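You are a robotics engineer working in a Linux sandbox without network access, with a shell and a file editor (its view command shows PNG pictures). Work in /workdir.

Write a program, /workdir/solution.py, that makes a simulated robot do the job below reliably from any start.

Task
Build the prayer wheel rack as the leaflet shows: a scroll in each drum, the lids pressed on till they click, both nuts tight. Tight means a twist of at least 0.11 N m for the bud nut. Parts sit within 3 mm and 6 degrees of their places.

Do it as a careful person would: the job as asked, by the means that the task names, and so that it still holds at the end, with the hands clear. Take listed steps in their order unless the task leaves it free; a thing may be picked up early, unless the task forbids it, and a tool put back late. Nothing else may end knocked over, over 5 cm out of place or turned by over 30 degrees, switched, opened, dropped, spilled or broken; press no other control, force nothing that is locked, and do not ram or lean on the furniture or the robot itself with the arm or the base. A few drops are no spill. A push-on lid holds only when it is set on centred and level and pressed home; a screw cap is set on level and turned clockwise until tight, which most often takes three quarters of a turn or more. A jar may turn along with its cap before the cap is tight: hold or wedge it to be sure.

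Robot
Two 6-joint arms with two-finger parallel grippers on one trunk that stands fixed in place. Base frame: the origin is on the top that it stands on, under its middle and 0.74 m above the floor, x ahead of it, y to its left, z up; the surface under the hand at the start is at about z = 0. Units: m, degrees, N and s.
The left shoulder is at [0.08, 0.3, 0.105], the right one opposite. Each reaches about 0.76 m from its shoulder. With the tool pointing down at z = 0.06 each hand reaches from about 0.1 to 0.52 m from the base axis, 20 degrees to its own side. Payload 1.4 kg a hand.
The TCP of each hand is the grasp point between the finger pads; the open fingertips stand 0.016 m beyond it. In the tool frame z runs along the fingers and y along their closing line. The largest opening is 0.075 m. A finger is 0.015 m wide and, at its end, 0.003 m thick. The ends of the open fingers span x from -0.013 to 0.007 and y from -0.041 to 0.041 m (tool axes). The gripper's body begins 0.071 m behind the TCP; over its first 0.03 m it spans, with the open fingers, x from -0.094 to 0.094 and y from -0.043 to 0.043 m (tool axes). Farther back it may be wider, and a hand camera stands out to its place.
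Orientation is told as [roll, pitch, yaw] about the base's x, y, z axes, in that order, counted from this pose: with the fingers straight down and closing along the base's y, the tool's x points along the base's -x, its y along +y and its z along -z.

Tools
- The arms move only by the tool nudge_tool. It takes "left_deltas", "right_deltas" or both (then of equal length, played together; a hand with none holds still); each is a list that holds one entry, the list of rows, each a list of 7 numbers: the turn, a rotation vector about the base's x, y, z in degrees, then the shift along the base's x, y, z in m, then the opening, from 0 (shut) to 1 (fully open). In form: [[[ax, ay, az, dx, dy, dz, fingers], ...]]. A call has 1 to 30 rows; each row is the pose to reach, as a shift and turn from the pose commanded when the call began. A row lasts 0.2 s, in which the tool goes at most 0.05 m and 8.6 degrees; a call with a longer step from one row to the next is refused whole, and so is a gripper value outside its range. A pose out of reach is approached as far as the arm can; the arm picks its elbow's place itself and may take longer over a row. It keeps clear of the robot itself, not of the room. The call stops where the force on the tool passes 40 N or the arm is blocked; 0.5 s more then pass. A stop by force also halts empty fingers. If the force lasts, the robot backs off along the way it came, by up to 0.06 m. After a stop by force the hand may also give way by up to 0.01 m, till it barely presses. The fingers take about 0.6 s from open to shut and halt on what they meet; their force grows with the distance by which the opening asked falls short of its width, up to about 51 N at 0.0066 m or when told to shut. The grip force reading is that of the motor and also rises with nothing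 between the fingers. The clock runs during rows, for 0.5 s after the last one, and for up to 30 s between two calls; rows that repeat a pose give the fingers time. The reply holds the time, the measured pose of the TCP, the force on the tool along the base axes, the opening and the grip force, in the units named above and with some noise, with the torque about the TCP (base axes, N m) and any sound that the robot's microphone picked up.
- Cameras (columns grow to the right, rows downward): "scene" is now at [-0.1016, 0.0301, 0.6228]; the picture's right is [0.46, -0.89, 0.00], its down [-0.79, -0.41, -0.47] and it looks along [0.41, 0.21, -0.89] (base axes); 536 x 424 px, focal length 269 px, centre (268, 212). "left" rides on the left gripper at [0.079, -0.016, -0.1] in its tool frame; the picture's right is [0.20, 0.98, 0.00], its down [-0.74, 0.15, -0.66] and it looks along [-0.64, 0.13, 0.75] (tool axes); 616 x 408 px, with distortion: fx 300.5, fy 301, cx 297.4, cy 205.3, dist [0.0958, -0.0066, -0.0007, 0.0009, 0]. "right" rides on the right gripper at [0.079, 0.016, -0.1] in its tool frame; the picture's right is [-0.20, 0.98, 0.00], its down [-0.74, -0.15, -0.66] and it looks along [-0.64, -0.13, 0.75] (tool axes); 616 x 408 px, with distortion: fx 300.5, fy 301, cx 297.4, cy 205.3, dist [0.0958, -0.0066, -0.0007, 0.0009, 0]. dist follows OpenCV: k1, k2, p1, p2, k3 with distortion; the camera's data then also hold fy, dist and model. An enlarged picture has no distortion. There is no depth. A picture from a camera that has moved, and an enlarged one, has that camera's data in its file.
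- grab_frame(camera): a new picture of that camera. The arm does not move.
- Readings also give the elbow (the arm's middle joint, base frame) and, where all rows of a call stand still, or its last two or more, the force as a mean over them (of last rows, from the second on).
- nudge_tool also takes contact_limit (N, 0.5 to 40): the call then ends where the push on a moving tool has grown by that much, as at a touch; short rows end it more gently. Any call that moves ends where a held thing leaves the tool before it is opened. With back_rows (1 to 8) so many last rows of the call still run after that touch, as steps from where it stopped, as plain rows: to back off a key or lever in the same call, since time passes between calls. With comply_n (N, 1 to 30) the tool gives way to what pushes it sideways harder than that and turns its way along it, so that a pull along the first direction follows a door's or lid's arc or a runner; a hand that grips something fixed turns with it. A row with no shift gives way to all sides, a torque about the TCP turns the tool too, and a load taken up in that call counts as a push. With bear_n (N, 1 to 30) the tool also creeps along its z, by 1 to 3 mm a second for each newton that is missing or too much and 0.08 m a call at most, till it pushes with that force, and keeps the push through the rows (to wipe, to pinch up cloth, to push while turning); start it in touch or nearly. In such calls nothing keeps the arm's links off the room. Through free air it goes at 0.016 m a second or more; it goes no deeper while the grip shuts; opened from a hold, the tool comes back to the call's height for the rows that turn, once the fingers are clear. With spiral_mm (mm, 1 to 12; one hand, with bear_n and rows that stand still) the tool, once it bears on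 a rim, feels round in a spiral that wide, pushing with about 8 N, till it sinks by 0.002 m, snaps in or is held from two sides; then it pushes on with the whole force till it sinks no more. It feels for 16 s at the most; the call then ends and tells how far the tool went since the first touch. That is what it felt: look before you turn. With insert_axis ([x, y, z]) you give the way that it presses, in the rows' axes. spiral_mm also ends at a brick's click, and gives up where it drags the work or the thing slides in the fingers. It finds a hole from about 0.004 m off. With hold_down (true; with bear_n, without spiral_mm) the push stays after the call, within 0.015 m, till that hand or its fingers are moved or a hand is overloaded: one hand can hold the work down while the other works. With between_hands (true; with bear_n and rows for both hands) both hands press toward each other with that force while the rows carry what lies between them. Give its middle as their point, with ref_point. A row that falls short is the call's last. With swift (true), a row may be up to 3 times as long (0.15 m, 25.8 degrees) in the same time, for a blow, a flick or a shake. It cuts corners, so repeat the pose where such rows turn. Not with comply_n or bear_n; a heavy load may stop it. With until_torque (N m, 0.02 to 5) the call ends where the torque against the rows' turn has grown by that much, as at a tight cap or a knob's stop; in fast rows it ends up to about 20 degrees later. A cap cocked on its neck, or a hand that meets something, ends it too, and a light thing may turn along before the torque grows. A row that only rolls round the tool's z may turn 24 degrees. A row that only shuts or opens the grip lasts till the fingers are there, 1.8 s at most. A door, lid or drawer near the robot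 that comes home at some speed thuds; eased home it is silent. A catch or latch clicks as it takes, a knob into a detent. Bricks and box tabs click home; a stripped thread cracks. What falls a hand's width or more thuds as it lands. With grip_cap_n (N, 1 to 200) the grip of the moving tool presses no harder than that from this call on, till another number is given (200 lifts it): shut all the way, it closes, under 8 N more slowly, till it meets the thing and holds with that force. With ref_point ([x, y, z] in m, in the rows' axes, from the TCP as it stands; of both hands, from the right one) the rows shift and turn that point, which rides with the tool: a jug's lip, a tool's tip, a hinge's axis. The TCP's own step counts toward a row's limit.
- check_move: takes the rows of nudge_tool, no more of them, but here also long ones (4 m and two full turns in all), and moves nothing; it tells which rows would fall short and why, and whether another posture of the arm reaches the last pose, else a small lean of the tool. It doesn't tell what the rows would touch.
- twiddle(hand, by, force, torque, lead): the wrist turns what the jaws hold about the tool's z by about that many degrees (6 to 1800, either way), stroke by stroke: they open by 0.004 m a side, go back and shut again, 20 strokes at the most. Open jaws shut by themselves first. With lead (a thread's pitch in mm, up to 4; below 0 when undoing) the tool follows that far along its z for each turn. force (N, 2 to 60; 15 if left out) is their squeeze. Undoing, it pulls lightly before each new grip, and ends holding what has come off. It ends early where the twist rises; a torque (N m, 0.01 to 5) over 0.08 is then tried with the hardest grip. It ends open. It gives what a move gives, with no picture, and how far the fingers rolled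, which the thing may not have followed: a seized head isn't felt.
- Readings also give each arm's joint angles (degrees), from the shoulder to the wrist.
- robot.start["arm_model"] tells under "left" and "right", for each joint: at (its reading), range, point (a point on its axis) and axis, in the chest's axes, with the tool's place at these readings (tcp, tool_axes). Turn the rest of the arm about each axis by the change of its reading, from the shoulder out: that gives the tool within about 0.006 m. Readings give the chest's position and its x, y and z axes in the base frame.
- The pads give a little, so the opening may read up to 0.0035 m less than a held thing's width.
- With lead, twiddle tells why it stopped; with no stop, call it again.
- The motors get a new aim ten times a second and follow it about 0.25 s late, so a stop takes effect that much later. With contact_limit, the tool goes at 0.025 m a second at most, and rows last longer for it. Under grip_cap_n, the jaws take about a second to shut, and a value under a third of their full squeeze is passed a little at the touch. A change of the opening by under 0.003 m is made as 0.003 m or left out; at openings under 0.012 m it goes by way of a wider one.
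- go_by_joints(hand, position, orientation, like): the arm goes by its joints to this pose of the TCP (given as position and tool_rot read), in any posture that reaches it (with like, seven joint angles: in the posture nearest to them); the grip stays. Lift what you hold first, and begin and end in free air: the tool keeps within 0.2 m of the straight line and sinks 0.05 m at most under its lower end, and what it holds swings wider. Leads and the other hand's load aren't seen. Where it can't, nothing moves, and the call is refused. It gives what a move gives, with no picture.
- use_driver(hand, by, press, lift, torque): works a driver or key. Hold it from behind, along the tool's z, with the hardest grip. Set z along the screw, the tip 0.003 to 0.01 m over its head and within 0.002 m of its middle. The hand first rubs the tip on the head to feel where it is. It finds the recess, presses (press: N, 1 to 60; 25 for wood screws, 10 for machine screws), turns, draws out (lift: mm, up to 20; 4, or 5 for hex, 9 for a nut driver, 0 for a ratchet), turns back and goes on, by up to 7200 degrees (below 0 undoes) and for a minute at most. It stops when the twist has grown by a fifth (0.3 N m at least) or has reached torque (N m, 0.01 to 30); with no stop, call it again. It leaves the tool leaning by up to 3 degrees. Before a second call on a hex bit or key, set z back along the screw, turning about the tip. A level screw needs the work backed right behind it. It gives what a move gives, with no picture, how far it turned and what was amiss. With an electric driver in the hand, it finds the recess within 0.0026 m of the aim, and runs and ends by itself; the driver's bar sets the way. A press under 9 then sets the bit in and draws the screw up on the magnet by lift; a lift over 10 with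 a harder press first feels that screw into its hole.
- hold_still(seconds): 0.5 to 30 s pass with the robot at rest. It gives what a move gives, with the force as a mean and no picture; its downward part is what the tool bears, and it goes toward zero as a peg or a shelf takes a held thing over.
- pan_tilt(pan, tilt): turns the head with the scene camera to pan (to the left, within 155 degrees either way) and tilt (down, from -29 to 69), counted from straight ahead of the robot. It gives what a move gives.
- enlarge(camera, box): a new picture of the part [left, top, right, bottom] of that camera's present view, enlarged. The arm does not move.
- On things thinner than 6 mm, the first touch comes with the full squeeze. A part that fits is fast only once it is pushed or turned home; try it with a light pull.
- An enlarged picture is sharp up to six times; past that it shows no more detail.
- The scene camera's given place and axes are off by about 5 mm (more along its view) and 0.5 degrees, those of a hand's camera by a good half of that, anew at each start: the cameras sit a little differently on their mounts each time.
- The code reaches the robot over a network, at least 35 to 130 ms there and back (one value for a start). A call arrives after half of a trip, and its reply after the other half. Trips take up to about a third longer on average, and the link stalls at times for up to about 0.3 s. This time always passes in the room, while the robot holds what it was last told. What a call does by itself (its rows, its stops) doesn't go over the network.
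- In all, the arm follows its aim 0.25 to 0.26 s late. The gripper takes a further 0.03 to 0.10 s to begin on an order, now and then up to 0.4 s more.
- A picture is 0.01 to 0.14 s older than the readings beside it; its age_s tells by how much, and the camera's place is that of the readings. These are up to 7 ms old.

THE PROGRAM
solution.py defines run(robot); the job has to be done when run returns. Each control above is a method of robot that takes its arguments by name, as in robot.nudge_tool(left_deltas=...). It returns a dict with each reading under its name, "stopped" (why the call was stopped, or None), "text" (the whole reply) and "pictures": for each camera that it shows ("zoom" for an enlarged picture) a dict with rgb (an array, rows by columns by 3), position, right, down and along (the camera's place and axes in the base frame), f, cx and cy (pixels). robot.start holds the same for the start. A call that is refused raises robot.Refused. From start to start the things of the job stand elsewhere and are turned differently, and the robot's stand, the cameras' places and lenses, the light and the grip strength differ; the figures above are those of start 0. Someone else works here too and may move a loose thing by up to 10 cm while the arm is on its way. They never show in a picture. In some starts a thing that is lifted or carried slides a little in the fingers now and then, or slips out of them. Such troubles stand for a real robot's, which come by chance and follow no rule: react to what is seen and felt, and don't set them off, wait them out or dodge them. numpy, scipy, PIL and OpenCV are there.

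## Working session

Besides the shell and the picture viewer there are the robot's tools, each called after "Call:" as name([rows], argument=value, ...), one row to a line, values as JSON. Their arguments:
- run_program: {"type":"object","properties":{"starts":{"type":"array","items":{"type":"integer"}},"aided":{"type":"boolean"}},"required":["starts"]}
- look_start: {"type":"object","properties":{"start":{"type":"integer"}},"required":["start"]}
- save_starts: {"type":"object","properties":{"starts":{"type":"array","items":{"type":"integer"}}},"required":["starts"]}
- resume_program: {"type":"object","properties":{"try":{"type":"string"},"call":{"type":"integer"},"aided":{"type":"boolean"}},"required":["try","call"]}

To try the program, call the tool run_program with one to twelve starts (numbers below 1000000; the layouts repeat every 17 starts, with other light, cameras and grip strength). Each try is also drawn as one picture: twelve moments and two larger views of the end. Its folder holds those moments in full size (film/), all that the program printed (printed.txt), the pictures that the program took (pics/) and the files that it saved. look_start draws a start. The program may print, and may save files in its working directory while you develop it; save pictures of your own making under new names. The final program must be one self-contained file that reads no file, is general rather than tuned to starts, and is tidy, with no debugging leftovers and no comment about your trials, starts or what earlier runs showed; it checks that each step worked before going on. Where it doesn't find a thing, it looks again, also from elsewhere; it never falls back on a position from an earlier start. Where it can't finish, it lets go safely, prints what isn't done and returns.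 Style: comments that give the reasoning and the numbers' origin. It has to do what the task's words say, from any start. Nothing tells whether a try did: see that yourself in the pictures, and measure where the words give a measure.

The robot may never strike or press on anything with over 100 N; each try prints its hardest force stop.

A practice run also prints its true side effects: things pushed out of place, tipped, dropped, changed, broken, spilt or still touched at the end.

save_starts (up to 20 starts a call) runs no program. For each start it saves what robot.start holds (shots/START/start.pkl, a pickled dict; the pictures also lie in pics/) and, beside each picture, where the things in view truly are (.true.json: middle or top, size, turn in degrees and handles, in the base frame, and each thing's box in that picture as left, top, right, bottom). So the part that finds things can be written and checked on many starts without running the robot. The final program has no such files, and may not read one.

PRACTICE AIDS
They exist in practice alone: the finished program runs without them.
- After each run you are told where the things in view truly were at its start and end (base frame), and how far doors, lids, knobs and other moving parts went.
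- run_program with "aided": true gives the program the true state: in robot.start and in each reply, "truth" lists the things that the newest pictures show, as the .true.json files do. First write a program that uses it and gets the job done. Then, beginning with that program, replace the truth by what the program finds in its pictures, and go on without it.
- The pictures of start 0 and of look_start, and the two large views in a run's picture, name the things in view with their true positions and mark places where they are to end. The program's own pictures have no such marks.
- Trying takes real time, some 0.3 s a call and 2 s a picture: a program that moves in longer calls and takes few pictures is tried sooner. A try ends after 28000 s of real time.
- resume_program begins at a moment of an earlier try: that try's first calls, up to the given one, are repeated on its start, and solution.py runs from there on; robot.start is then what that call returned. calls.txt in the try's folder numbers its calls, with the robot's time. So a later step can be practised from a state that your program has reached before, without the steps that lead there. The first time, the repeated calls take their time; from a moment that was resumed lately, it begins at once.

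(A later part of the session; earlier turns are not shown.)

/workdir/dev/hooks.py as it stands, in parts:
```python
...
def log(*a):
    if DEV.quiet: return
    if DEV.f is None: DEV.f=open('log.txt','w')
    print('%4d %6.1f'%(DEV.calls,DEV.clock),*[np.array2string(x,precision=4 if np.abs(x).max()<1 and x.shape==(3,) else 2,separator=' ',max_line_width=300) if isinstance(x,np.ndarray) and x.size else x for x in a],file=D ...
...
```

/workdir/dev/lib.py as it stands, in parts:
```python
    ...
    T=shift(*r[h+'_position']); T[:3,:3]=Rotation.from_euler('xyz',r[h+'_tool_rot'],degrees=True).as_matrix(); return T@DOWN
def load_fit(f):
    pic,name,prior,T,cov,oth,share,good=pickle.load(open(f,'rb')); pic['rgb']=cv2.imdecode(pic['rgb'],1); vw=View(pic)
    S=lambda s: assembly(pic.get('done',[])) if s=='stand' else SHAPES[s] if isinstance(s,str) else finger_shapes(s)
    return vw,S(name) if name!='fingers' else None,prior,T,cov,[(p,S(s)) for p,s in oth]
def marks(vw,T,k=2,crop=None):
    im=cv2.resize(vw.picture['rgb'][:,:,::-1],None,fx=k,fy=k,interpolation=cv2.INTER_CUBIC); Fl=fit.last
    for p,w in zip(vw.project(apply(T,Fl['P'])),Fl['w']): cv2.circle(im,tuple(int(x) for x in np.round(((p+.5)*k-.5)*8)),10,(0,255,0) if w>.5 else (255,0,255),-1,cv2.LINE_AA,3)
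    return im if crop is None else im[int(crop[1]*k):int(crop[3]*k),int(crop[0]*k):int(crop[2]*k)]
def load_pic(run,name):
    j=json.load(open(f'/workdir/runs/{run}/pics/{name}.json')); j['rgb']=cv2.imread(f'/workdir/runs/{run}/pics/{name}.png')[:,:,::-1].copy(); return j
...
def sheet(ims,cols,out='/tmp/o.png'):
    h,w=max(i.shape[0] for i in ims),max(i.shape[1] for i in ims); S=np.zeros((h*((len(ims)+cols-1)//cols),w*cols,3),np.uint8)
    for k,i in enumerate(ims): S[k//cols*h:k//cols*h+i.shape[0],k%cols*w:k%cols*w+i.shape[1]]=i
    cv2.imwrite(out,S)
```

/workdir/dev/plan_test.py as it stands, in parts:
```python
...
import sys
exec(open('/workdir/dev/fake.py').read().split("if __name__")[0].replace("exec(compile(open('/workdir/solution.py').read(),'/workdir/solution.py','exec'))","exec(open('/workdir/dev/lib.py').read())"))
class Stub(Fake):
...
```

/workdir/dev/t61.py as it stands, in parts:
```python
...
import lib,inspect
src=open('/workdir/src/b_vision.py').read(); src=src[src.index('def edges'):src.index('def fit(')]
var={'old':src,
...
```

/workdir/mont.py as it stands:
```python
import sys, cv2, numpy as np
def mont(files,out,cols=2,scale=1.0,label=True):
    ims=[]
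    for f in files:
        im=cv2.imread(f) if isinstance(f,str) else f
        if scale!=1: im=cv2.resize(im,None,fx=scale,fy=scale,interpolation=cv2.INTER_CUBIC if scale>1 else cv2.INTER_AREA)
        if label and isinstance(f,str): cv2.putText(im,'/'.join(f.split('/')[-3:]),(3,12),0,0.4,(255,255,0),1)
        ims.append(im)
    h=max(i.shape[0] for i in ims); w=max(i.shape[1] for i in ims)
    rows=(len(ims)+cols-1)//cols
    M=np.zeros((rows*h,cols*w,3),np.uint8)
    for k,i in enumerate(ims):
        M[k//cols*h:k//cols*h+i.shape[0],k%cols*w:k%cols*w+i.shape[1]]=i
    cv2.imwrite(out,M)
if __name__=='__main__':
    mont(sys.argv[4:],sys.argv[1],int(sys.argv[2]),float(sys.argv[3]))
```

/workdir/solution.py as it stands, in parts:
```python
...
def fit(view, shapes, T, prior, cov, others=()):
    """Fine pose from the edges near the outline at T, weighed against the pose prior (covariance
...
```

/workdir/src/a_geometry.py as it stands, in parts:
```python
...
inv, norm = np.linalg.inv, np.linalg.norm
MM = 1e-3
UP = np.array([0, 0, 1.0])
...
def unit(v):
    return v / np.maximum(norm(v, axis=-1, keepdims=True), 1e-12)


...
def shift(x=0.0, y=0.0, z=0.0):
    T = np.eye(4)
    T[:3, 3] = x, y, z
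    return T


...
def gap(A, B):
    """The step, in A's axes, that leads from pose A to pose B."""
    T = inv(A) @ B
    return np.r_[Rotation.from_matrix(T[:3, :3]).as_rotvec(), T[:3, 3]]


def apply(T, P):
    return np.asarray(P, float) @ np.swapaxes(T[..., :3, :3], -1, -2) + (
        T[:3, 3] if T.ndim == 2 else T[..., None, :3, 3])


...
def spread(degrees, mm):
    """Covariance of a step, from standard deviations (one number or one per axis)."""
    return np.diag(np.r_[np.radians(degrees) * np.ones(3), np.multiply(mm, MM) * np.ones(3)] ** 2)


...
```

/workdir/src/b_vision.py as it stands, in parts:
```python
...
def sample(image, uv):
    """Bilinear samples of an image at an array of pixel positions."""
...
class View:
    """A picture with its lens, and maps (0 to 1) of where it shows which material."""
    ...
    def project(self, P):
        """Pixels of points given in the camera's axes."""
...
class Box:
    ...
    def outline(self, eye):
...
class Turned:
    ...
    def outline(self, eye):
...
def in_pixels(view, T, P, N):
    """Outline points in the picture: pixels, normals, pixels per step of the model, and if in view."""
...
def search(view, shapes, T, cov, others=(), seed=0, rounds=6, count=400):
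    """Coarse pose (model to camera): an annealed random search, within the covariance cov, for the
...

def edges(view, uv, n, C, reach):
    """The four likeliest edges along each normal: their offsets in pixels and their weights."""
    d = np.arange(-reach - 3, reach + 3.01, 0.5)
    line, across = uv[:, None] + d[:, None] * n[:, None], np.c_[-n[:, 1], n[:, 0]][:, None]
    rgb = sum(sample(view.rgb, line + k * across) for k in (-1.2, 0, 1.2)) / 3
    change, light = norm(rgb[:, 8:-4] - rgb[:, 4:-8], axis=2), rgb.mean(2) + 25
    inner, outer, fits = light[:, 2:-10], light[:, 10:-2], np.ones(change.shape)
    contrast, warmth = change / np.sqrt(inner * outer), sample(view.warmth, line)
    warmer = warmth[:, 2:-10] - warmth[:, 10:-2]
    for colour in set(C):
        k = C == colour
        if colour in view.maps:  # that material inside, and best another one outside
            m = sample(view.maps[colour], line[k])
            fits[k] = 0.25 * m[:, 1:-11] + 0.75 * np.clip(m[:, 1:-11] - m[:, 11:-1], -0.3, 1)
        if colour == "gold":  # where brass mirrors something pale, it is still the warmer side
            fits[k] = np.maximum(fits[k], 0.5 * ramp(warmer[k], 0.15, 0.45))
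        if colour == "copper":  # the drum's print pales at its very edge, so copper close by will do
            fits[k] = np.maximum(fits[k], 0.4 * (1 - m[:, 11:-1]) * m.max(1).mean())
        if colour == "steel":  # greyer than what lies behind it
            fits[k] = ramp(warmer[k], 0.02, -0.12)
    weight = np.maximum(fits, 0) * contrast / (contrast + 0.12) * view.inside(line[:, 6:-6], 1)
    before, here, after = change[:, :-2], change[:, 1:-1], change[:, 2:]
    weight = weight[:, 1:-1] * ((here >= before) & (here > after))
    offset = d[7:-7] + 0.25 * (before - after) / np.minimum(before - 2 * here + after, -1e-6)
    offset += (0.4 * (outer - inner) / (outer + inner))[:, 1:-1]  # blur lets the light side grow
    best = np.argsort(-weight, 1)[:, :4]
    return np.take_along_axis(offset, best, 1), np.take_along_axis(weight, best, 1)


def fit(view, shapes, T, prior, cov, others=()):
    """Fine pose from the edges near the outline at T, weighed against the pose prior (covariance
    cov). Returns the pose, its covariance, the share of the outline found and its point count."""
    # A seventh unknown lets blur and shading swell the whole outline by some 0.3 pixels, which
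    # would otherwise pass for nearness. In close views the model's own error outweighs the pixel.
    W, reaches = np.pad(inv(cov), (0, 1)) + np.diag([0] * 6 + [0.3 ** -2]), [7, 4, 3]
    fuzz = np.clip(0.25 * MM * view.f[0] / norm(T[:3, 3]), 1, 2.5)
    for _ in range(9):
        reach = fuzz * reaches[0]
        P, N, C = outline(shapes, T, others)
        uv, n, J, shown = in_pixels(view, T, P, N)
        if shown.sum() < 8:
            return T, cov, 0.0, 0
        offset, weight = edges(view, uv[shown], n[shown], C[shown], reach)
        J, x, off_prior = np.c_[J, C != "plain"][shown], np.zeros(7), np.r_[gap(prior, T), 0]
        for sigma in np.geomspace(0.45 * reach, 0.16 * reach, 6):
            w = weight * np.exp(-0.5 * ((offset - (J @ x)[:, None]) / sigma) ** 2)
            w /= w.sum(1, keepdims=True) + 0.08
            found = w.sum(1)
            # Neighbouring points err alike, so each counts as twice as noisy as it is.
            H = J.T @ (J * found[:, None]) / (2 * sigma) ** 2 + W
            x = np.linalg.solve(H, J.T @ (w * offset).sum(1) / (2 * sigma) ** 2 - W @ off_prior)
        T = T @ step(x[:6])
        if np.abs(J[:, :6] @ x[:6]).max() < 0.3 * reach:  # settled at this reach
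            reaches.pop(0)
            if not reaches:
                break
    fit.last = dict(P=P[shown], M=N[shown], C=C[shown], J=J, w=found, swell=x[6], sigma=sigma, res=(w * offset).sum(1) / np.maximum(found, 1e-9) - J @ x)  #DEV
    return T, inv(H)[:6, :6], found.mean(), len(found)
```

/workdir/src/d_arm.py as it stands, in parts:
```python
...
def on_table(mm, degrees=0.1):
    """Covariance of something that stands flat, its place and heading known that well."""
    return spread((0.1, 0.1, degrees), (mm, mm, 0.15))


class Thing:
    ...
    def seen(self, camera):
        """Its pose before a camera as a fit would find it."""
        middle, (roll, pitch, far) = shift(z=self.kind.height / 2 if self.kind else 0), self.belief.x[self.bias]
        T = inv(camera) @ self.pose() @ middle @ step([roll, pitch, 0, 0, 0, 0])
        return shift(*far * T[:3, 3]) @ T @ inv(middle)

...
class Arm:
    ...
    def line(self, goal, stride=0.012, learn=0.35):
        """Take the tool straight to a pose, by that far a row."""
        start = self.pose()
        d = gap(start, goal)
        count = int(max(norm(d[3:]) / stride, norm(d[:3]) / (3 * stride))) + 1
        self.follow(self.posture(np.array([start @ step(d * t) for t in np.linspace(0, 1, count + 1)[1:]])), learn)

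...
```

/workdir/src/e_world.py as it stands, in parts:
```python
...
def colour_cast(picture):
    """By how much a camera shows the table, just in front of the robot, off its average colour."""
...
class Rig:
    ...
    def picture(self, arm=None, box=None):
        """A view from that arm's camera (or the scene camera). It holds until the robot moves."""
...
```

View /tmp/o.png

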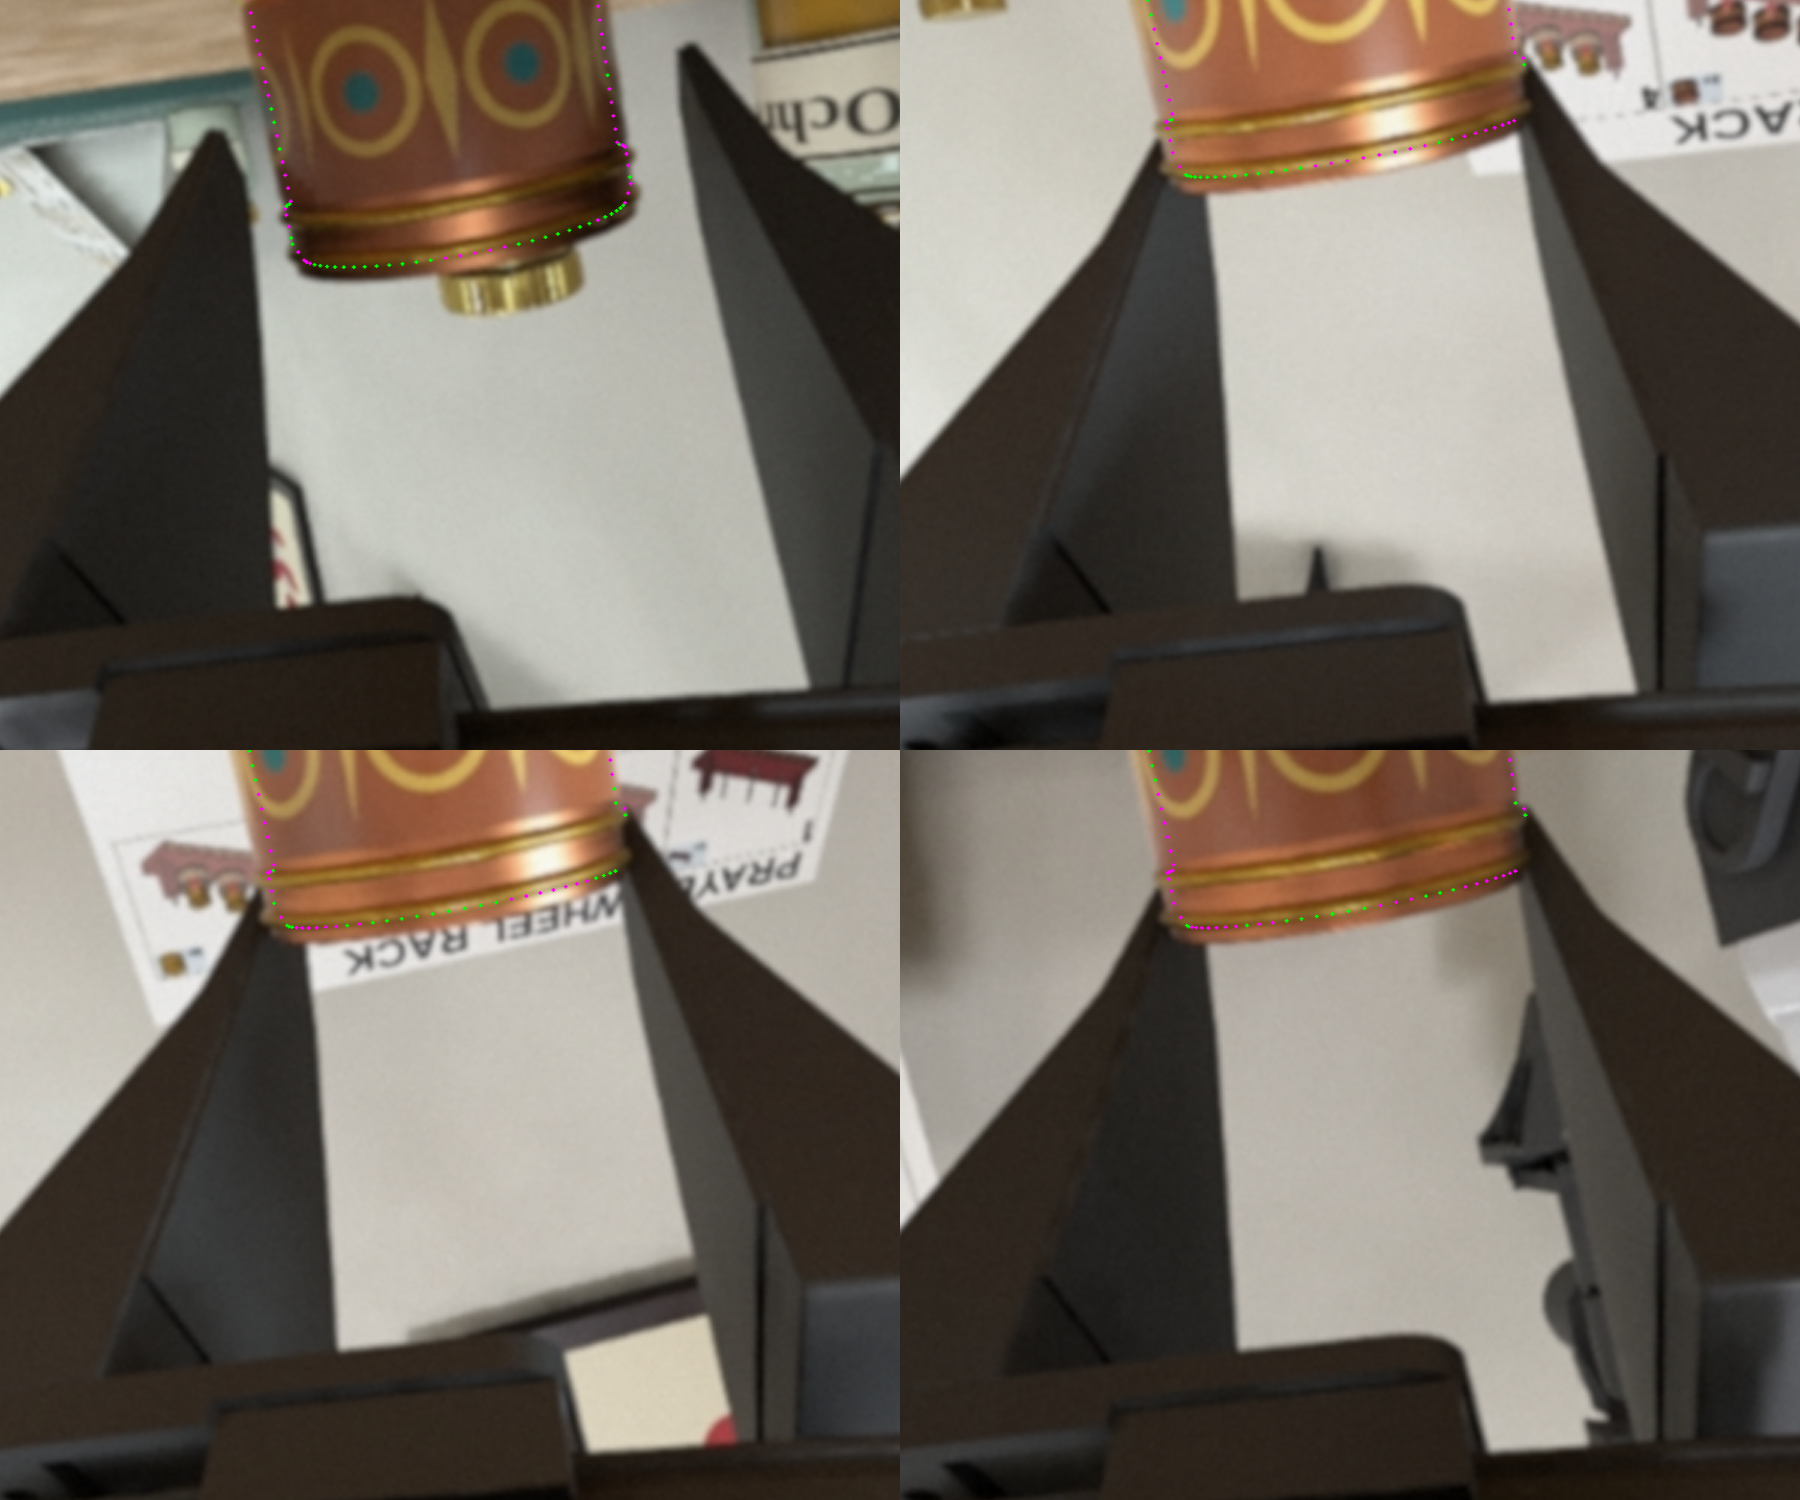

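```bash
cd /workdir/dev; cat > /tmp/t.py <<'EOF'
import sys; sys.path.insert(0,'/workdir/dev')
from lib import *
ims=[]
for n in ('0381','0384','0404','0432','0480','0502'):
    fs=sorted(glob.glob(f'/workdir/runs/028_start157/fits/{n}_drum*.pkl'),key=lambda f:int(f[:-4].split('_')[-1]))
    vw,S,prior,T,cov,oth=load_fit(fs[0]); print(n,'sd',np.sqrt(np.diag(cov))*np.r_[[57.3]*3,[1000]*3])
    best=None
    for name,extra in (('none',0),('xy4',on_table(4,1.5)),('xyz4',spread((0.1,0.1,1),4)),('xyz8',spread((1,1,1),8)),('xyz10',spread((3,3,1),10))):
        c2=cov+extra; out=[]
        for seed in range(3):
            T2,c,sh,cnt=fit(vw,S,search(vw,S,prior,2*c2,oth,seed),prior,c2,oth); out.append((sh,gap(prior,T2)*np.r_[[57.3]*3,[1000]*3],T2,c2))
        o=max(out,key=lambda o:o[0]); print('  ',name,[round(float(o[0]),2) for o in out],o[1].round(1))
        if best is None or o[0]>best[0]: best=o
    T2=fit(vw,S,best[2],prior,best[3],oth)[0]; u=vw.project(apply(T2,0.024*UP))
    x,y=np.clip(u-(100,90),0,(416,228)); ims.append(marks(vw,T2,k=3,crop=(x,y,x+200,y+180)))
sheet(ims,3)
EOF
OMP_NUM_THREADS=1 python /tmp/t.py
```

```text
0381 sd [0.489 0.644 0.536 3.327 4.821 5.367]
   none [0.71, 0.71, 0.71] [-0.3 -0.3  0.2  0.7  1.2  6.9]
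   xy4 [0.71, 0.71, 0.71] [-0.4 -0.3  0.1  0.7  1.2  6.9]
   xyz4 [0.71, 0.71, 0.71] [-0.3 -0.2  0.1  0.5  1.2  7. ]
   xyz8 [0.71, 0.71, 0.71] [-0.4 -0.2  0.   0.4  1.2  7. ]
   xyz10 [0.71, 0.71, 0.71] [-0.4 -0.2  0.   0.5  1.2  7. ]
0384 sd [0.239 0.278 0.505 1.149 1.963 1.931]
   none [0.46, 0.44, 0.44] [-0.   0.  -0.2 -1.5 -2.9  1.2]
   xy4 [0.53, 0.54, 0.54] [ 0.2  0.1 -0.1  3.2 -3.5 -1.1]
   xyz4 [0.54, 0.54, 0.54] [ 0.2 -0.  -0.1  3.3 -3.5 -1.1]
   xyz8 [0.53, 0.53, 0.52] [ 0.4  0.  -0.   3.3 -3.4 -1.1]
   xyz10 [0.5, 0.53, 0.51] [ 0.5  0.3 -0.   2.9 -3.3 -1.1]
0404 sd [0.194 0.259 0.543 0.698 0.662 1.185]
   none [0.49, 0.5, 0.5] [-0.   0.1 -0.  -0.2 -0.1 -1.1]
   xy4 [0.5, 0.52, 0.52] [-0.   0.1 -0.   0.2 -0.2 -1.1]
   xyz4 [0.51, 0.51, 0.51] [-0.   0.  -0.   0.3 -0.2 -1.1]
   xyz8 [0.51, 0.5, 0.5] [-0.1  0.1 -0.   0.3 -0.2 -1.1]
   xyz10 [0.5, 0.5, 0.51] [-0.   0.2 -0.   0.2 -0.2 -1.2]
0432 sd [0.18  0.249 0.58  0.948 1.547 1.681]
   none [0.46, 0.47, 0.47] [ 0.   0.1  0.  -1.2  0.5 -0.5]
   xy4 [0.39, 0.4, 0.39] [ 0.   0.3  0.   1.2  0.6 -2.5]
   xyz4 [0.4, 0.4, 0.4] [-0.   0.1 -0.   1.5  0.5 -2.6]
   xyz8 [0.43, 0.42, 0.38] [ 1.5 -0.3  0.   7.3 -1.3 -5.4]
   xyz10 [0.4, 0.43, 0.39] [ 2.7  1.6 -0.   4.9 -0.7 -4.5]
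0480 sd [0.337 0.345 0.645 1.948 2.002 1.931]
   none [0.46, 0.46, 0.46] [ 0.1  0.2  0.1 -0.5  1.3 -1.4]
   xy4 [0.47, 0.45, 0.45] [ 0.2  0.1 -0.  -0.9  1.3 -1.3]
   xyz4 [0.47, 0.46, 0.46] [ 0.2  0.1 -0.  -0.9  1.2 -1.4]
   xyz8 [0.48, 0.48, 0.48] [ 0.5  0.4 -0.  -1.1  1.4 -1.5]
   xyz10 [0.5, 0.48, 0.51] [-0.6 -0.5  0.   4.5  1.  -0.4]
0502 sd [0.196 0.389 0.547 0.303 0.209 0.207]
   none [0.35, 0.35, 0.36] [ 0.1  0.4 -0.  -0.1  0.2 -0.1]
   xy4 [0.41, 0.41, 0.4] [ 0.1  0.2 -0.   0.1  0.6 -0. ]
   xyz4 [0.38, 0.38, 0.37] [ 0.   0.  -0.   0.5  0.5 -0.1]
   xyz8 [0.43, 0.43, 0.4] [ 1.1  0.4 -0.  -0.8  0.9  0.1]
   xyz10 [0.41, 0.42, 0.42] [ 0.3  3.  -0.  -1.2 -0.  -0.8]
```

View /tmp/o.png

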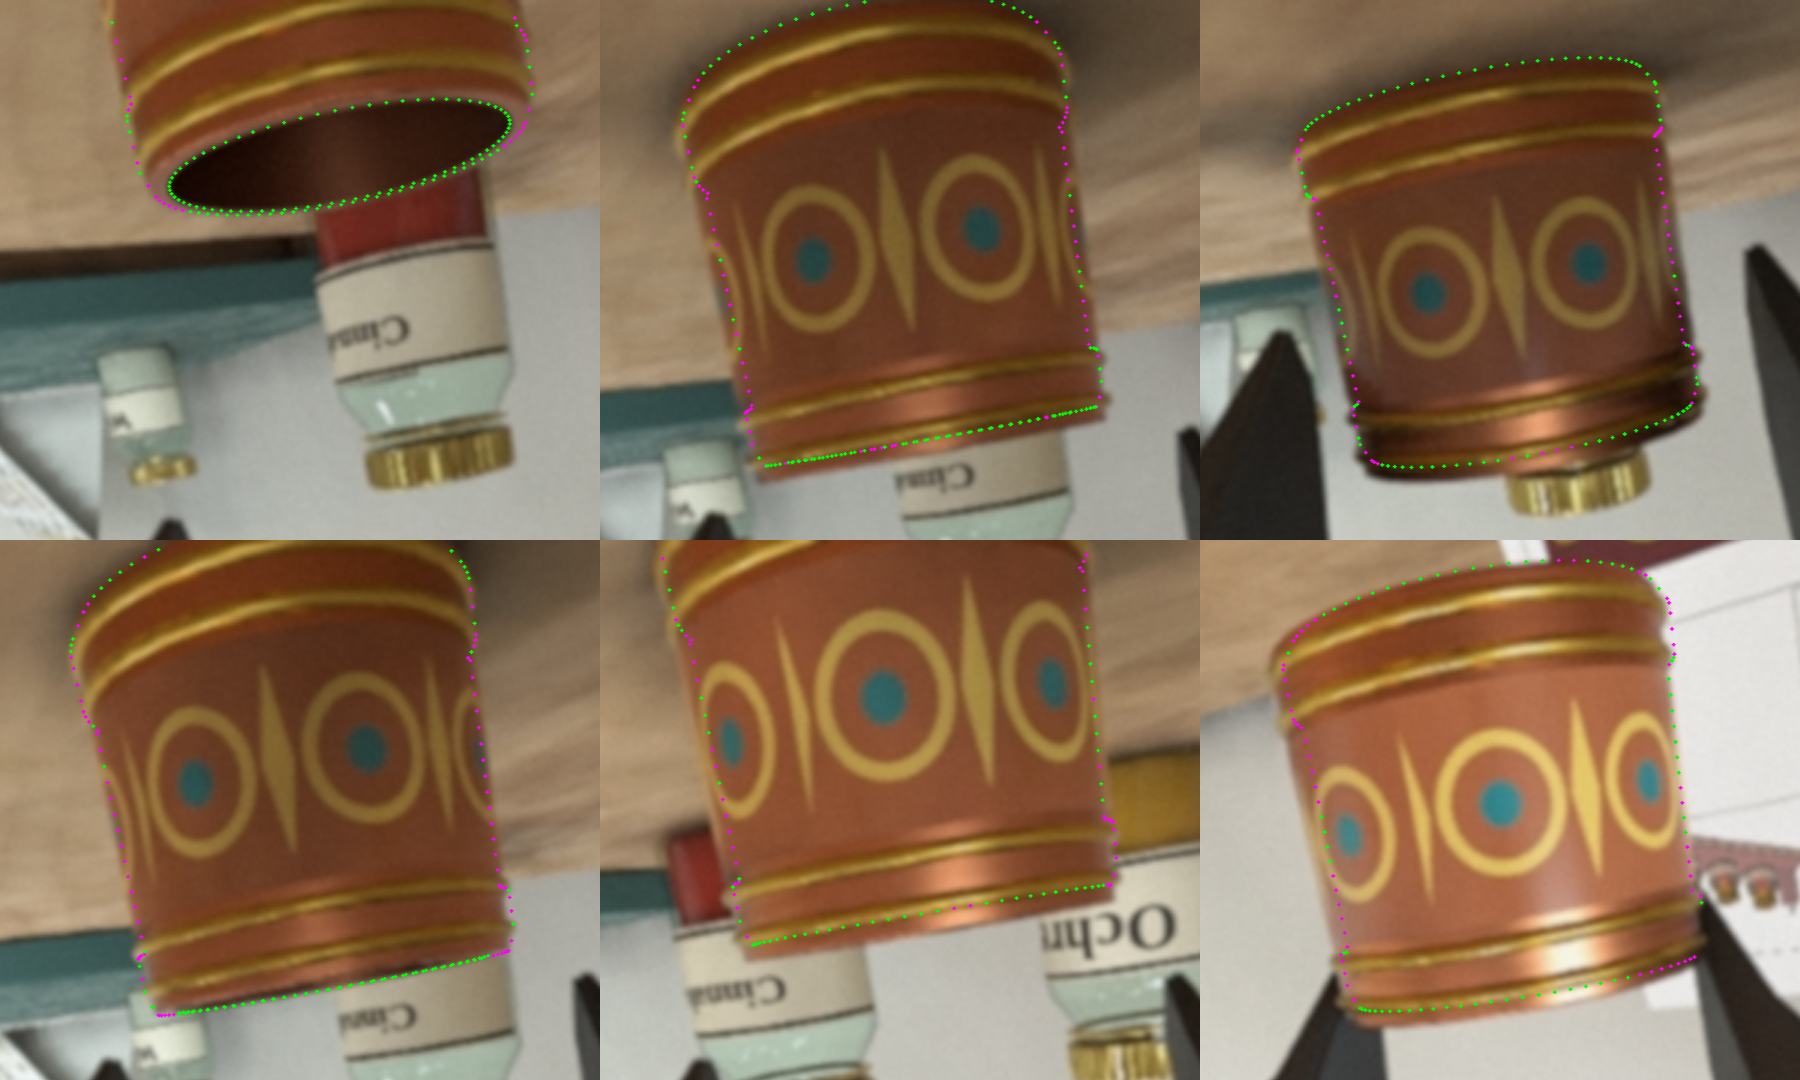

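```bash
cd /workdir/dev; cat > /tmp/t.py <<'EOF'
import sys; sys.path.insert(0,'/workdir/dev')
from lib import *
ims=[];ms=[]
for n in ('0404','0480','0502'):
    fs=sorted(glob.glob(f'/workdir/runs/028_start157/fits/{n}_drum*.pkl'),key=lambda f:int(f[:-4].split('_')[-1]))
    vw,S,prior,T,cov,oth=load_fit(fs[0]); c2=cov+spread((1,1,1),6)
    mid=apply(T,0.024*UP); best=[]
    for d in (0,3,5,7,9):
      for up in (0,1):
        T0=shift(*(-d*MM*unit(mid)))@T@shift(z=up*MM); T2,c,sh,cnt=fit(vw,S,T0,T0,spread(1,1.0),oth); best.append((sh,d,up,(norm(mid)-norm(apply(T2,0.024*UP)))/MM,fit.last['swell'],T2))
    print(n,[tuple(round(float(x),2) for x in b[:5]) for b in best])
    T2=best[6][5]; fit(vw,S,T2,T2,spread(0.1,0.1),oth); u=vw.project(apply(T2,0.024*UP))
    x,y=np.clip(u-(100,90),0,(416,228)); ims.append(marks(vw,T2,k=3,crop=(x,y,x+200,y+180)))
    vw.picture['rgb']=np.dstack([vw.maps['copper']*255]*3).astype(np.uint8); ms.append(marks(vw,T2,k=3,crop=(x,y,x+200,y+180)))
sheet(ims+ms,3)
EOF
OMP_NUM_THREADS=1 python /tmp/t.py
```

```text
0404 [(0.52, 0.0, 0.0, -0.34, 0.09), (0.51, 0.0, 1.0, -0.32, 0.08), (0.49, 3.0, 0.0, 0.49, -0.19), (0.49, 3.0, 1.0, 4.07, 0.23), (0.47, 5.0, 0.0, 4.54, 0.03), (0.47, 5.0, 1.0, 4.54, 0.04), (0.44, 7.0, 0.0, 5.04, -0.16), (0.44, 7.0, 1.0, 5.08, -0.17), (0.41, 9.0, 0.0, 5.62, -0.35), (0.41, 9.0, 1.0, 5.61, -0.34)]
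0480 [(0.49, 0.0, 0.0, 0.03, 0.09), (0.46, 0.0, 1.0, 0.18, 0.02), (0.44, 3.0, 0.0, 2.53, -0.04), (0.45, 3.0, 1.0, 2.66, -0.05), (0.5, 5.0, 0.0, 4.52, -0.01), (0.44, 5.0, 1.0, 4.7, -0.12), (0.43, 7.0, 0.0, 5.78, -0.05), (0.46, 7.0, 1.0, 6.65, -0.14), (0.4, 9.0, 0.0, 8.01, -0.04), (0.45, 9.0, 1.0, 9.21, -0.08)]
0502 [(0.4, 0.0, 0.0, 0.28, -0.02), (0.43, 0.0, 1.0, 0.5, -0.0), (0.41, 3.0, 0.0, 1.14, -0.18), (0.41, 3.0, 1.0, 1.16, -0.13), (0.41, 5.0, 0.0, 4.54, 0.04), (0.41, 5.0, 1.0, 4.6, 0.03), (0.39, 7.0, 0.0, 4.98, -0.14), (0.39, 7.0, 1.0, 5.05, -0.17), (0.17, 9.0, 0.0, 8.67, -0.16), (0.31, 9.0, 1.0, 7.77, -0.08)]
```

View /tmp/o.png

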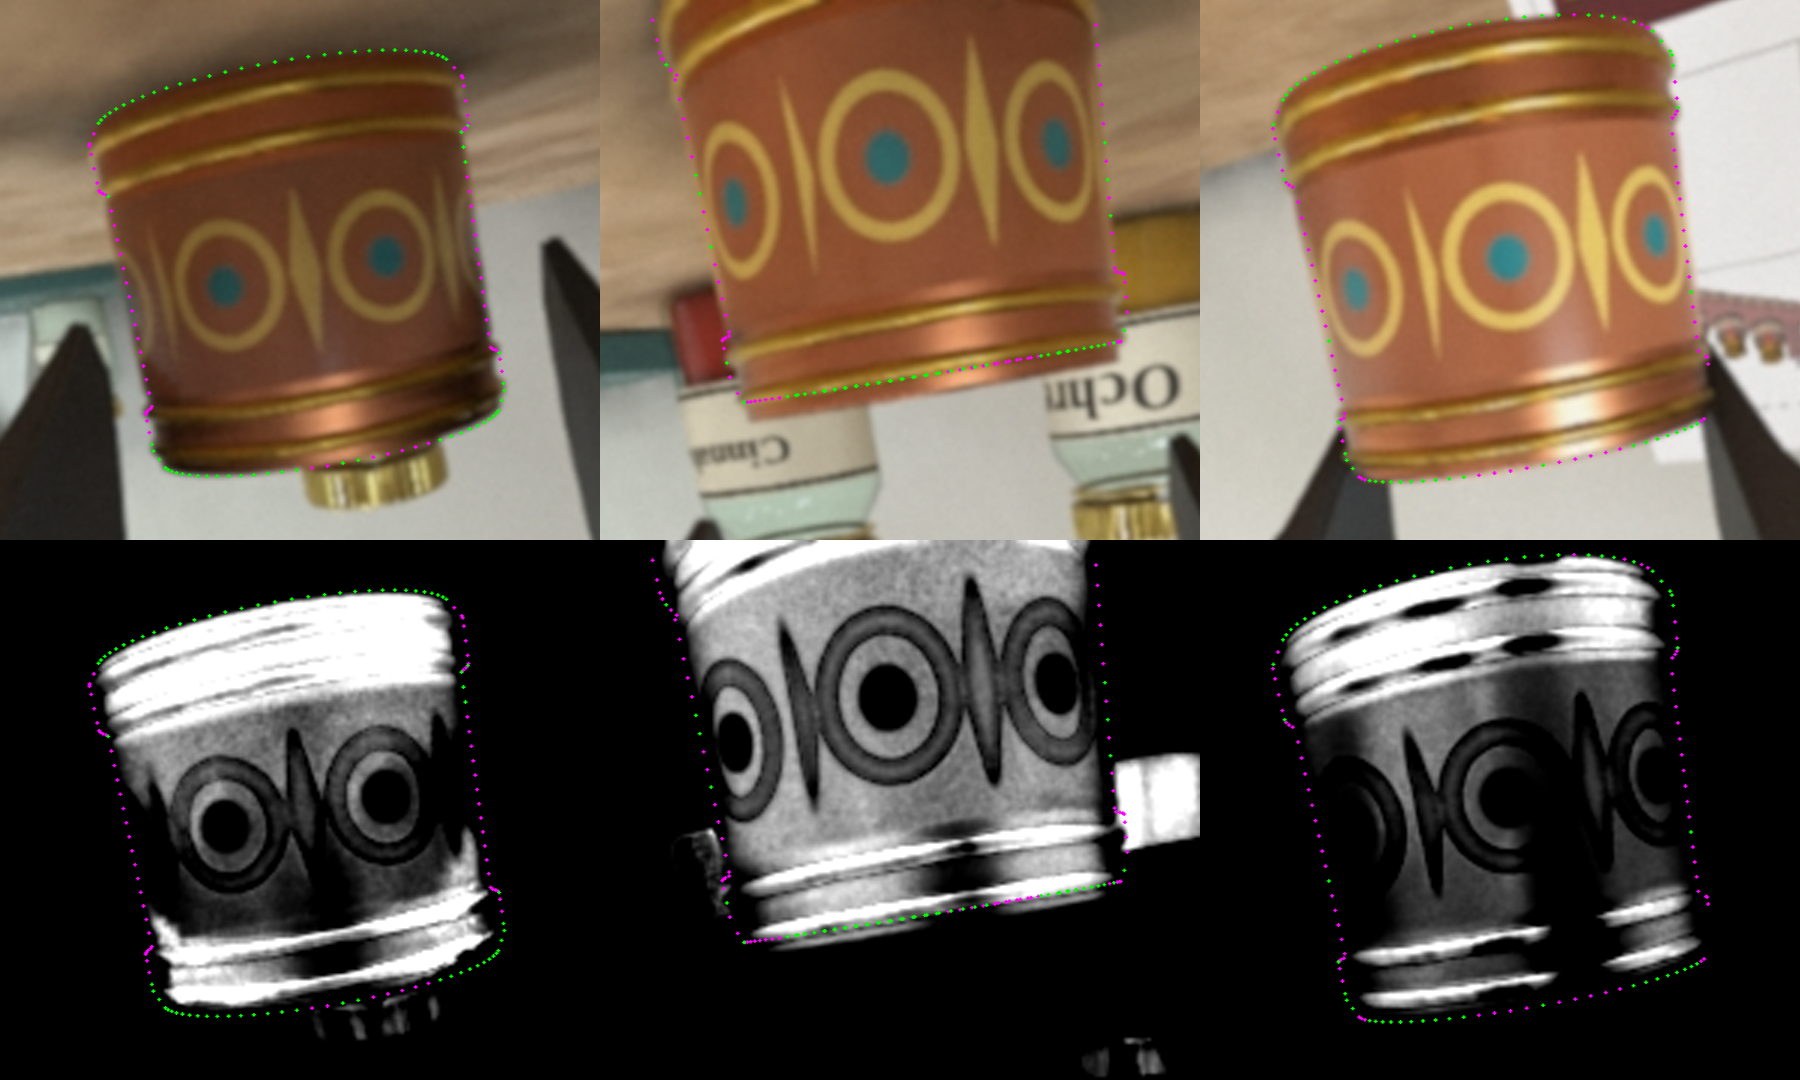

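```bash
cd /workdir/dev; cat > /tmp/t.py <<'EOF'
import sys; sys.path.insert(0,'/workdir/dev')
from lib import *
import inspect as I
src=open('/workdir/src/b_vision.py').read(); a=src.index('def edges('); b=src.index('def fit(')
old=src[a:b]
key='''        if colour == "steel":'''
def variant(w): return old.replace(key,'''        if colour == "copper":
            m = np.maximum(m, sample(view.maps["red"], line[k]))
            fits[k] = np.maximum(fits[k], %f * (m[:, 1:-11] - m[:, 11:-1]))
'''%w+key)
rng=np.random.default_rng(0)
fs=sorted(glob.glob('/workdir/runs/028_*/fits/*_drum*.pkl')); seen={}
for f in fs: seen.setdefault(f.rsplit('_',1)[0],f)
fs=list(seen.values()); casts={}
side=[f for f in fs if '157' in f and 384<=int(os.path.basename(f)[:4])<=538]
rest=[f for f in fs if f not in side][::2]
res={}
for name,code in (('old',old),('w.7',variant(.7)),('w1',variant(1))):
    exec(code,globals()); R=[]
    for f in side+rest:
        vw,S,prior,T,cov,oth=load_fit(f); c2=cov+(spread((0.5,0.5,1),4) if f in side else 0)
        out=[fit(vw,S,prior,prior,c2,oth)]+[fit(vw,S,search(vw,S,prior,2*c2,oth,s),prior,c2,oth) for s in range(2*(f in side))]
        T2,c,sh,cnt=max(out,key=lambda o:o[2]); mid=apply(T,0.024*UP); d=apply(T2,0.024*UP)-mid
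        R.append((sh,-d@unit(mid)/MM,norm(d-unit(mid)*(d@unit(mid)))/MM))
    R=res[name]=np.array(R); n=len(side)
    print(name,'side share',R[:n,0].mean().round(2),'nearer',np.percentile(R[:n,1],[10,50,90]).round(1),'| rest',len(R)-n,'share',np.percentile(R[n:,0],[2,10,50]).round(2),'nearer',np.percentile(R[n:,1],[2,10,50,90,98]).round(2),'lat',np.percentile(R[n:,2],[50,90,98]).round(2))
EOF
OMP_NUM_THREADS=1 python /tmp/t.py
```

```text
old side share 0.48 nearer [-4.2 -0.2  0.5] | rest 182 share [0.41 0.57 0.66] nearer [-0.05 -0.    0.    0.    0.02] lat [0.   0.01 2.09]
w.7 side share 0.48 nearer [-4.2 -0.2  0.5] | rest 182 share [0.41 0.57 0.66] nearer [-0.05 -0.    0.    0.    0.02] lat [0.   0.01 2.09]
w1 side share 0.48 nearer [-4.2 -0.2  0.5] | rest 182 share [0.41 0.57 0.66] nearer [-0.05 -0.    0.    0.    0.02] lat [0.   0.01 2.09]
```

```bash
cd /workdir/dev; sed -i 's/exec(code,globals())/exec(code,fit.__globals__)/' /tmp/t.py; OMP_NUM_THREADS=1 python /tmp/t.py
```

```text
old side share 0.48 nearer [-4.2 -0.2  0.5] | rest 182 share [0.41 0.57 0.66] nearer [-0.05 -0.    0.    0.    0.02] lat [0.   0.01 2.09]
w.7 side share 0.48 nearer [-4.2 -0.1  0.3] | rest 182 share [0.41 0.57 0.66] nearer [-0.14 -0.01  0.    0.01  0.02] lat [0.   0.01 2.09]
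w1 side share 0.48 nearer [-2.5 -0.1  0.3] | rest 182 share [0.41 0.57 0.66] nearer [-0.14 -0.01 -0.    0.01  0.05] lat [0.   0.02 2.09]
```

```bash
cd /workdir/dev; cat > /tmp/t2.py <<'EOF'
import sys; sys.path.insert(0,'/workdir/dev')
from lib import *
for n in ('0404','0480','0502'):
    fs=sorted(glob.glob(f'/workdir/runs/028_start157/fits/{n}_drum*.pkl'),key=lambda f:int(f[:-4].split('_')[-1]))
    vw,S,prior,T,cov,oth=load_fit(fs[0]); P,N,C=outline(S,T,oth); uv,nn,J,ok=in_pixels(vw,T,P,N)
    side=ok&(np.abs(P[:,2]-0.024)<0.012)
    for sgn in (1,-1):
        k=side&(nn[:,0]*sgn>0); d=np.arange(-8,9,2); line=uv[k][:,None]+d[:,None]*nn[k][:,None]
        print(n,sgn,'u',sample(vw.hue[...,0].copy(),line).mean(0).round(2),'v',sample(vw.hue[...,1].copy(),line).mean(0).round(2),'L',sample(vw.rgb,line).mean((0,2)).round())
print({c:colour_cast(load_pic('028_start157','000_'+c)) for c in('scene','left','right')})
EOF
OMP_NUM_THREADS=1 python /tmp/t2.py
```

```text
0404 1 u [0.31 0.31 0.37 0.36 0.3  0.2  0.09 0.06 0.05] v [0.48 0.48 0.43 0.39 0.34 0.23 0.13 0.1  0.1 ] L [ 70.  69.  60.  63.  65.  80. 125. 151. 153.]
0404 -1 u [ 0.39  0.39  0.34  0.31  0.27  0.17  0.05 -0.01 -0.03] v [0.39 0.33 0.34 0.33 0.3  0.22 0.13 0.1  0.09] L [ 69.  68.  74.  77.  76.  85. 115. 127. 125.]
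0480 1 u [0.4  0.4  0.38 0.37 0.32 0.26 0.22 0.2  0.2 ] v [0.47 0.51 0.51 0.5  0.44 0.37 0.33 0.34 0.34] L [ 83.  85.  88.  87.  97. 108. 113. 112. 111.]
0480 -1 u [0.28 0.31 0.39 0.41 0.38 0.32 0.26 0.26 0.25] v [0.42 0.42 0.45 0.49 0.48 0.42 0.34 0.29 0.27] L [ 95.  95.  98. 101. 107. 115. 122. 117. 117.]
0502 1 u [0.19 0.28 0.31 0.27 0.2  0.1  0.05 0.04 0.04] v [0.32 0.34 0.35 0.31 0.2  0.08 0.03 0.01 0.02] L [125. 128. 132. 142. 157. 193. 212. 214. 215.]
0502 -1 u [0.16 0.2  0.28 0.31 0.29 0.27 0.2  0.1  0.04] v [0.25 0.26 0.28 0.31 0.32 0.3  0.23 0.12 0.06] L [124. 124. 124. 125. 129. 130. 144. 172. 192.]
{'scene': array([-0.057, -0.077]), 'left': array([-0.033, -0.052]), 'right': array([-0.046, -0.085])}
```

```bash
cd /workdir/dev; python - <<'EOF'
import sys; sys.path.insert(0,'/workdir/dev'); from ed import *
sub('/workdir/dev/lib.py',"pic['rgb']=cv2.imdecode(pic['rgb'],1); vw=View(pic)","pic['rgb']=cv2.imdecode(pic['rgb'],1); vw=View(pic,cast_of(f) if balanced else (0,0))")
sub('/workdir/dev/lib.py',"def load_fit(f):","""import functools
@functools.cache
def _casts(run):
    hands={l.split()[0]:l.split()[4] for l in open(f'/workdir/runs/{run}/log.txt') if l.split()[2:3]==['fit']}
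    return hands,{c:colour_cast(load_pic(run,'000_'+c)) for c in('scene','left','right')}
def cast_of(f):
    hands,casts=_casts(f.split('/')[-3]); return casts[hands[str(int(os.path.basename(f)[:4]))]]
def load_fit(f,balanced=True):""")
s=open('/tmp/t.py').read()
s=s.replace("""for name,code in (('old',old),('w.7',variant(.7)),('w1',variant(1))):""","""for name,code in (('old',old),('warm',old.replace('if colour == "gold":','if colour in ("gold","copper"):')),('warm+red',variant(1).replace('if colour == "gold":','if colour in ("gold","copper"):'))):""")
open('/tmp/t.py','w').write(s)
EOF
OMP_NUM_THREADS=1 python /tmp/t.py
```

```text
old side share 0.51 nearer [-1.1 -0.   0.5] | rest 182 share [0.41 0.57 0.66] nearer [-0.08 -0.01  0.    0.01  0.09] lat [0.   0.02 2.09]
warm side share 0.52 nearer [-0.7 -0.1  0.4] | rest 182 share [0.42 0.58 0.66] nearer [-0.07 -0.01 -0.    0.01  0.07] lat [0.   0.02 2.22]
warm+red side share 0.52 nearer [-0.8 -0.1  0.5] | rest 182 share [0.39 0.58 0.66] nearer [-0.1  -0.01 -0.    0.01  0.07] lat [0.   0.02 2.17]
```

```bash
cd /workdir; python - <<'EOF'
import sys; sys.path.insert(0,'/workdir/dev'); from ed import *
sub('b_vision','''        if colour == "gold":  # where brass mirrors something pale, it is still the warmer side''','''        if colour in ("gold", "copper"):  # where metal mirrors something pale, it is still the warmer side''')
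EOF
for a in "028_start157 895 925" "028_start168 618 648" "028_start168 772 801" "028_start158 872 904"; do echo $a; ./sg $a "align|follow|PLAN|put_on|SHORT" | cut -c1-150 | sed 's/follow //' | tail -13; done
```

```text
028_start157 895 925
 908 758.3 align rail 0 off 2.80 [-1.1 -1.59 -1.38 8.21 1.27 8.48]
 910 761.0 left miss [-0.62 2.16 -2.64 2.55 0.44 2.06] mm [-6.45 -1.94 -9.99] way [1. 1. 1. -1. 1. -1.] 
 911 761.0 align rail 1 off 2.39 [-1.24 -1.41 -1.41 4.87 -0.68 9.48]
 913 764.0 left miss [-0.28 1.9 -2.11 2.26 0.13 1.27] mm [-3.74 0.15 -10.37] way [1. 1. 1. -1. 1. -1.] 
 914 764.0 align rail 2 off 2.31 [-1.18 -1.33 -0.9 3.92 -0.62 9.87]
 916 765.9 left miss [-0.13 1.78 -1.72 1.76 0.08 1.38] mm [-2.33 0.17 -10.57] way [1. 1. 1. -1. 1. -1.] 
 917 765.9 align rail 3 off 2.32 [-1.13 -1.13 -0.85 2.1 -1.15 10.78]
 919 768.0 left miss [-0.07 1.66 -1.42 1.49 0.19 1.2 ] mm [-1.37 0.73 -10.77] way [1. 1. 1. -1. 1. -1.] 
 920 768.0 align rail 4 off 2.28 [-1.09 -1. -0.9 1.58 -1.13 10.78]
 922 770.1 left miss [-0.06 1.64 -1.33 1.34 0.11 1.16] mm [-1.39 0.47 -10.84] way [1. 1. 1. -1. 1. -1.] 
 923 770.1 align rail 5 off 2.27 [-1.07 -0.91 -0.89 1.13 -1.28 10.78]
 925 772.1 left miss [0.17 1.48 -1.07 1.18 0.04 1.08] mm [0.66 1.56 -10.52] way [1. 1. 1. -1. 1. -1.] 
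 925 772.1 SETBACK the left hand doesn't come to rest at the rail 
028_start168 618 648
 626 445.1 align scroll 0 off 4.25 [-0.7 -0.96 -0.03 4.65 -2.77 6.82]
 628 447.6 right miss [-0.13 -0.41 2.12 -0.96 0.16 0.12] mm [-4.56 1.29 -7.61] way [-1. 1. 1. -1. 1. 1.] 
 630 447.6 align scroll 1 off 4.45 [-0.35 -0.5 -0.13 4.83 -2.13 7.47]
 632 449.6 right miss [-0.09 -0.66 1.99 -0.88 -0.09 -0.08] mm [-4.05 0.84 -4.46] way [-1. 1. 1. -1. 1. 1.] 
 634 449.6 align scroll 2 off 2.70 [-0.08 -0.28 0.21 3.93 -0.45 4.02]
 636 451.6 right miss [-0.01 -0.65 2.03 -1.11 -0.22 -0.03] mm [-3.25 0.98 -4.38] way [-1. 1. 1. -1. 1. 1.] 
 638 451.6 align scroll 3 off 2.87 [-0.02 -0.34 0.17 3.73 -0.43 4.58]
 640 453.5 right miss [-0.18 -0.63 2.4 -1.04 0.14 0.13] mm [-5.27 0.91 -6.99] way [-1. 1. 1. -1. 1. 1.] 
 642 453.5 align scroll 4 off 4.42 [-0.38 -0.54 -0.12 5.15 -2.06 7.23]
 644 455.5 right miss [-0.01 -0.71 2.1 -0.89 -0.18 -0.09] mm [-4.08 1.51 -4.7 ] way [-1. 1. 1. -1. 1. 1.] 
 646 455.5 align scroll 5 off 3.10 [-0.14 -0.52 0.31 4.3 -0.36 4.75]
 648 457.4 right miss [-0.1 -0.6 1.78 -0.78 0.26 -0.07] mm [-3.42 1.5 -3.7 ] way [-1. 1. 1. -1. 1. 1.] 
 648 457.4 SETBACK the right hand doesn't come to rest at the scroll 
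028_start168 772 801
 779 532.8 align stand 0 off 5.69 [-0.03 0.15 -0.8 -1.95 4.64 3.05]
 781 534.9 right miss [-1.08 -0.06 0.34 -0.98 1.38 1.35] mm [3.04 -2.52 0.36] way [1. -1. 1. -1. -1. -1.] 
 783 534.9 align stand 1 off 4.97 [-0.1 0.64 -0.77 -3.44 2.83 -0.43]
 785 537.0 right miss [-1.11 -0.08 0.37 -0.99 1.34 1.24] mm [3.02 -2.81 0.25] way [1. -1. 1. -1. -1. -1.] 
 787 537.0 align stand 2 off 4.67 [-0.18 0.63 -0.72 -3.23 2.66 -0.24]
 789 539.1 right miss [-1.09 -0.12 -0.05 -1.23 1.23 1.23] mm [5.18 -2.28 4.08] way [1. -1. 1. -1. -1. -1.] 
 791 539.1 align stand 3 off 7.03 [-0.29 1.39 -0.71 -5.8 2.03 -4.23]
 793 541.1 right miss [-1.04 -0.22 -0.21 -1.04 1.11 1.28] mm [4.98 -2.46 5.22] way [1. -1. 1. -1. -1. -1.] 
 795 541.1 align stand 4 off 7.21 [-0.24 1.4 -0.7 -5.83 2.17 -5.43]
 797 543.2 right miss [-1.04 -0.21 -0.19 -1.05 1.17 1.31] mm [4.93 -2.29 5.09] way [1. -1. 1. -1. -1. -1.] 
 799 543.2 align stand 5 off 7.15 [-0.25 1.4 -0.7 -5.76 2.23 -5.35]
 801 545.2 right miss [-1.15 -0.23 0.14 -1.07 1.28 1.32] mm [3.99 -2.97 2.91] way [1. -1. 1. -1. -1. -1.] 
 801 545.2 SETBACK the right hand doesn't come to rest at the stand 
028_start158 872 904
 882 752.6 align nut 0 off 3.47 [0.15 0.57 -0.1 -11.77 -1.12 -9.05]
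 884 755.0 right miss [-0.33 2.7 -3.93 1.54 0.06 0.95] mm [10.56 4.67 -1.62] way [-1. 1. 1. -1. -1. -1.] 
 886 755.0 align nut 1 off 2.94 [0.78 -0.07 -0.35 -10.91 -3.54 2.87]
 888 757.1 right miss [-0.24 2.82 -2.86 1.06 0.29 0.96] mm [6.99 3.44 -8.45] way [-1. 1. 1. -1. -1. -1.] 
 890 757.1 align nut 2 off 2.56 [0.92 -0.57 -0.72 -6.98 -3.65 7.91]
 892 759.2 right miss [-0.25 2.83 -2.73 1.09 0.17 0.95] mm [6.64 2.59 -9.41] way [-1. 1. 1. -1. -1. -1.] 
 894 759.2 align nut 3 off 2.50 [1.15 -0.69 -0.62 -5.98 -2.14 9.32]
 896 761.2 right miss [0.04 2.72 -2.54 1.16 0.24 0.84] mm [3.95 4.08 -9.79] way [-1. 1. 1. -1. -1. -1.] 
 898 761.2 align nut 4 off 2.44 [1.15 -0.88 -0.8 -3.73 -3.42 10.04]
 900 763.3 right miss [-0.12 2.67 -2.08 1.09 0.5 0.82] mm [2.91 2.23 -12.22] way [-1. 1. 1. -1. -1. -1.] 
 902 763.3 align nut 5 off 2.68 [1.24 -1.24 -0.88 -2.09 -2.25 12.39]
 904 765.4 right miss [-0.07 2.74 -2.04 1.13 0.31 0.82] mm [2.65 1.86 -13.09] way [-1. 1. 1. -1. -1. -1.] 
 904 765.4 SETBACK the right hand doesn't come to rest at the nut 
```

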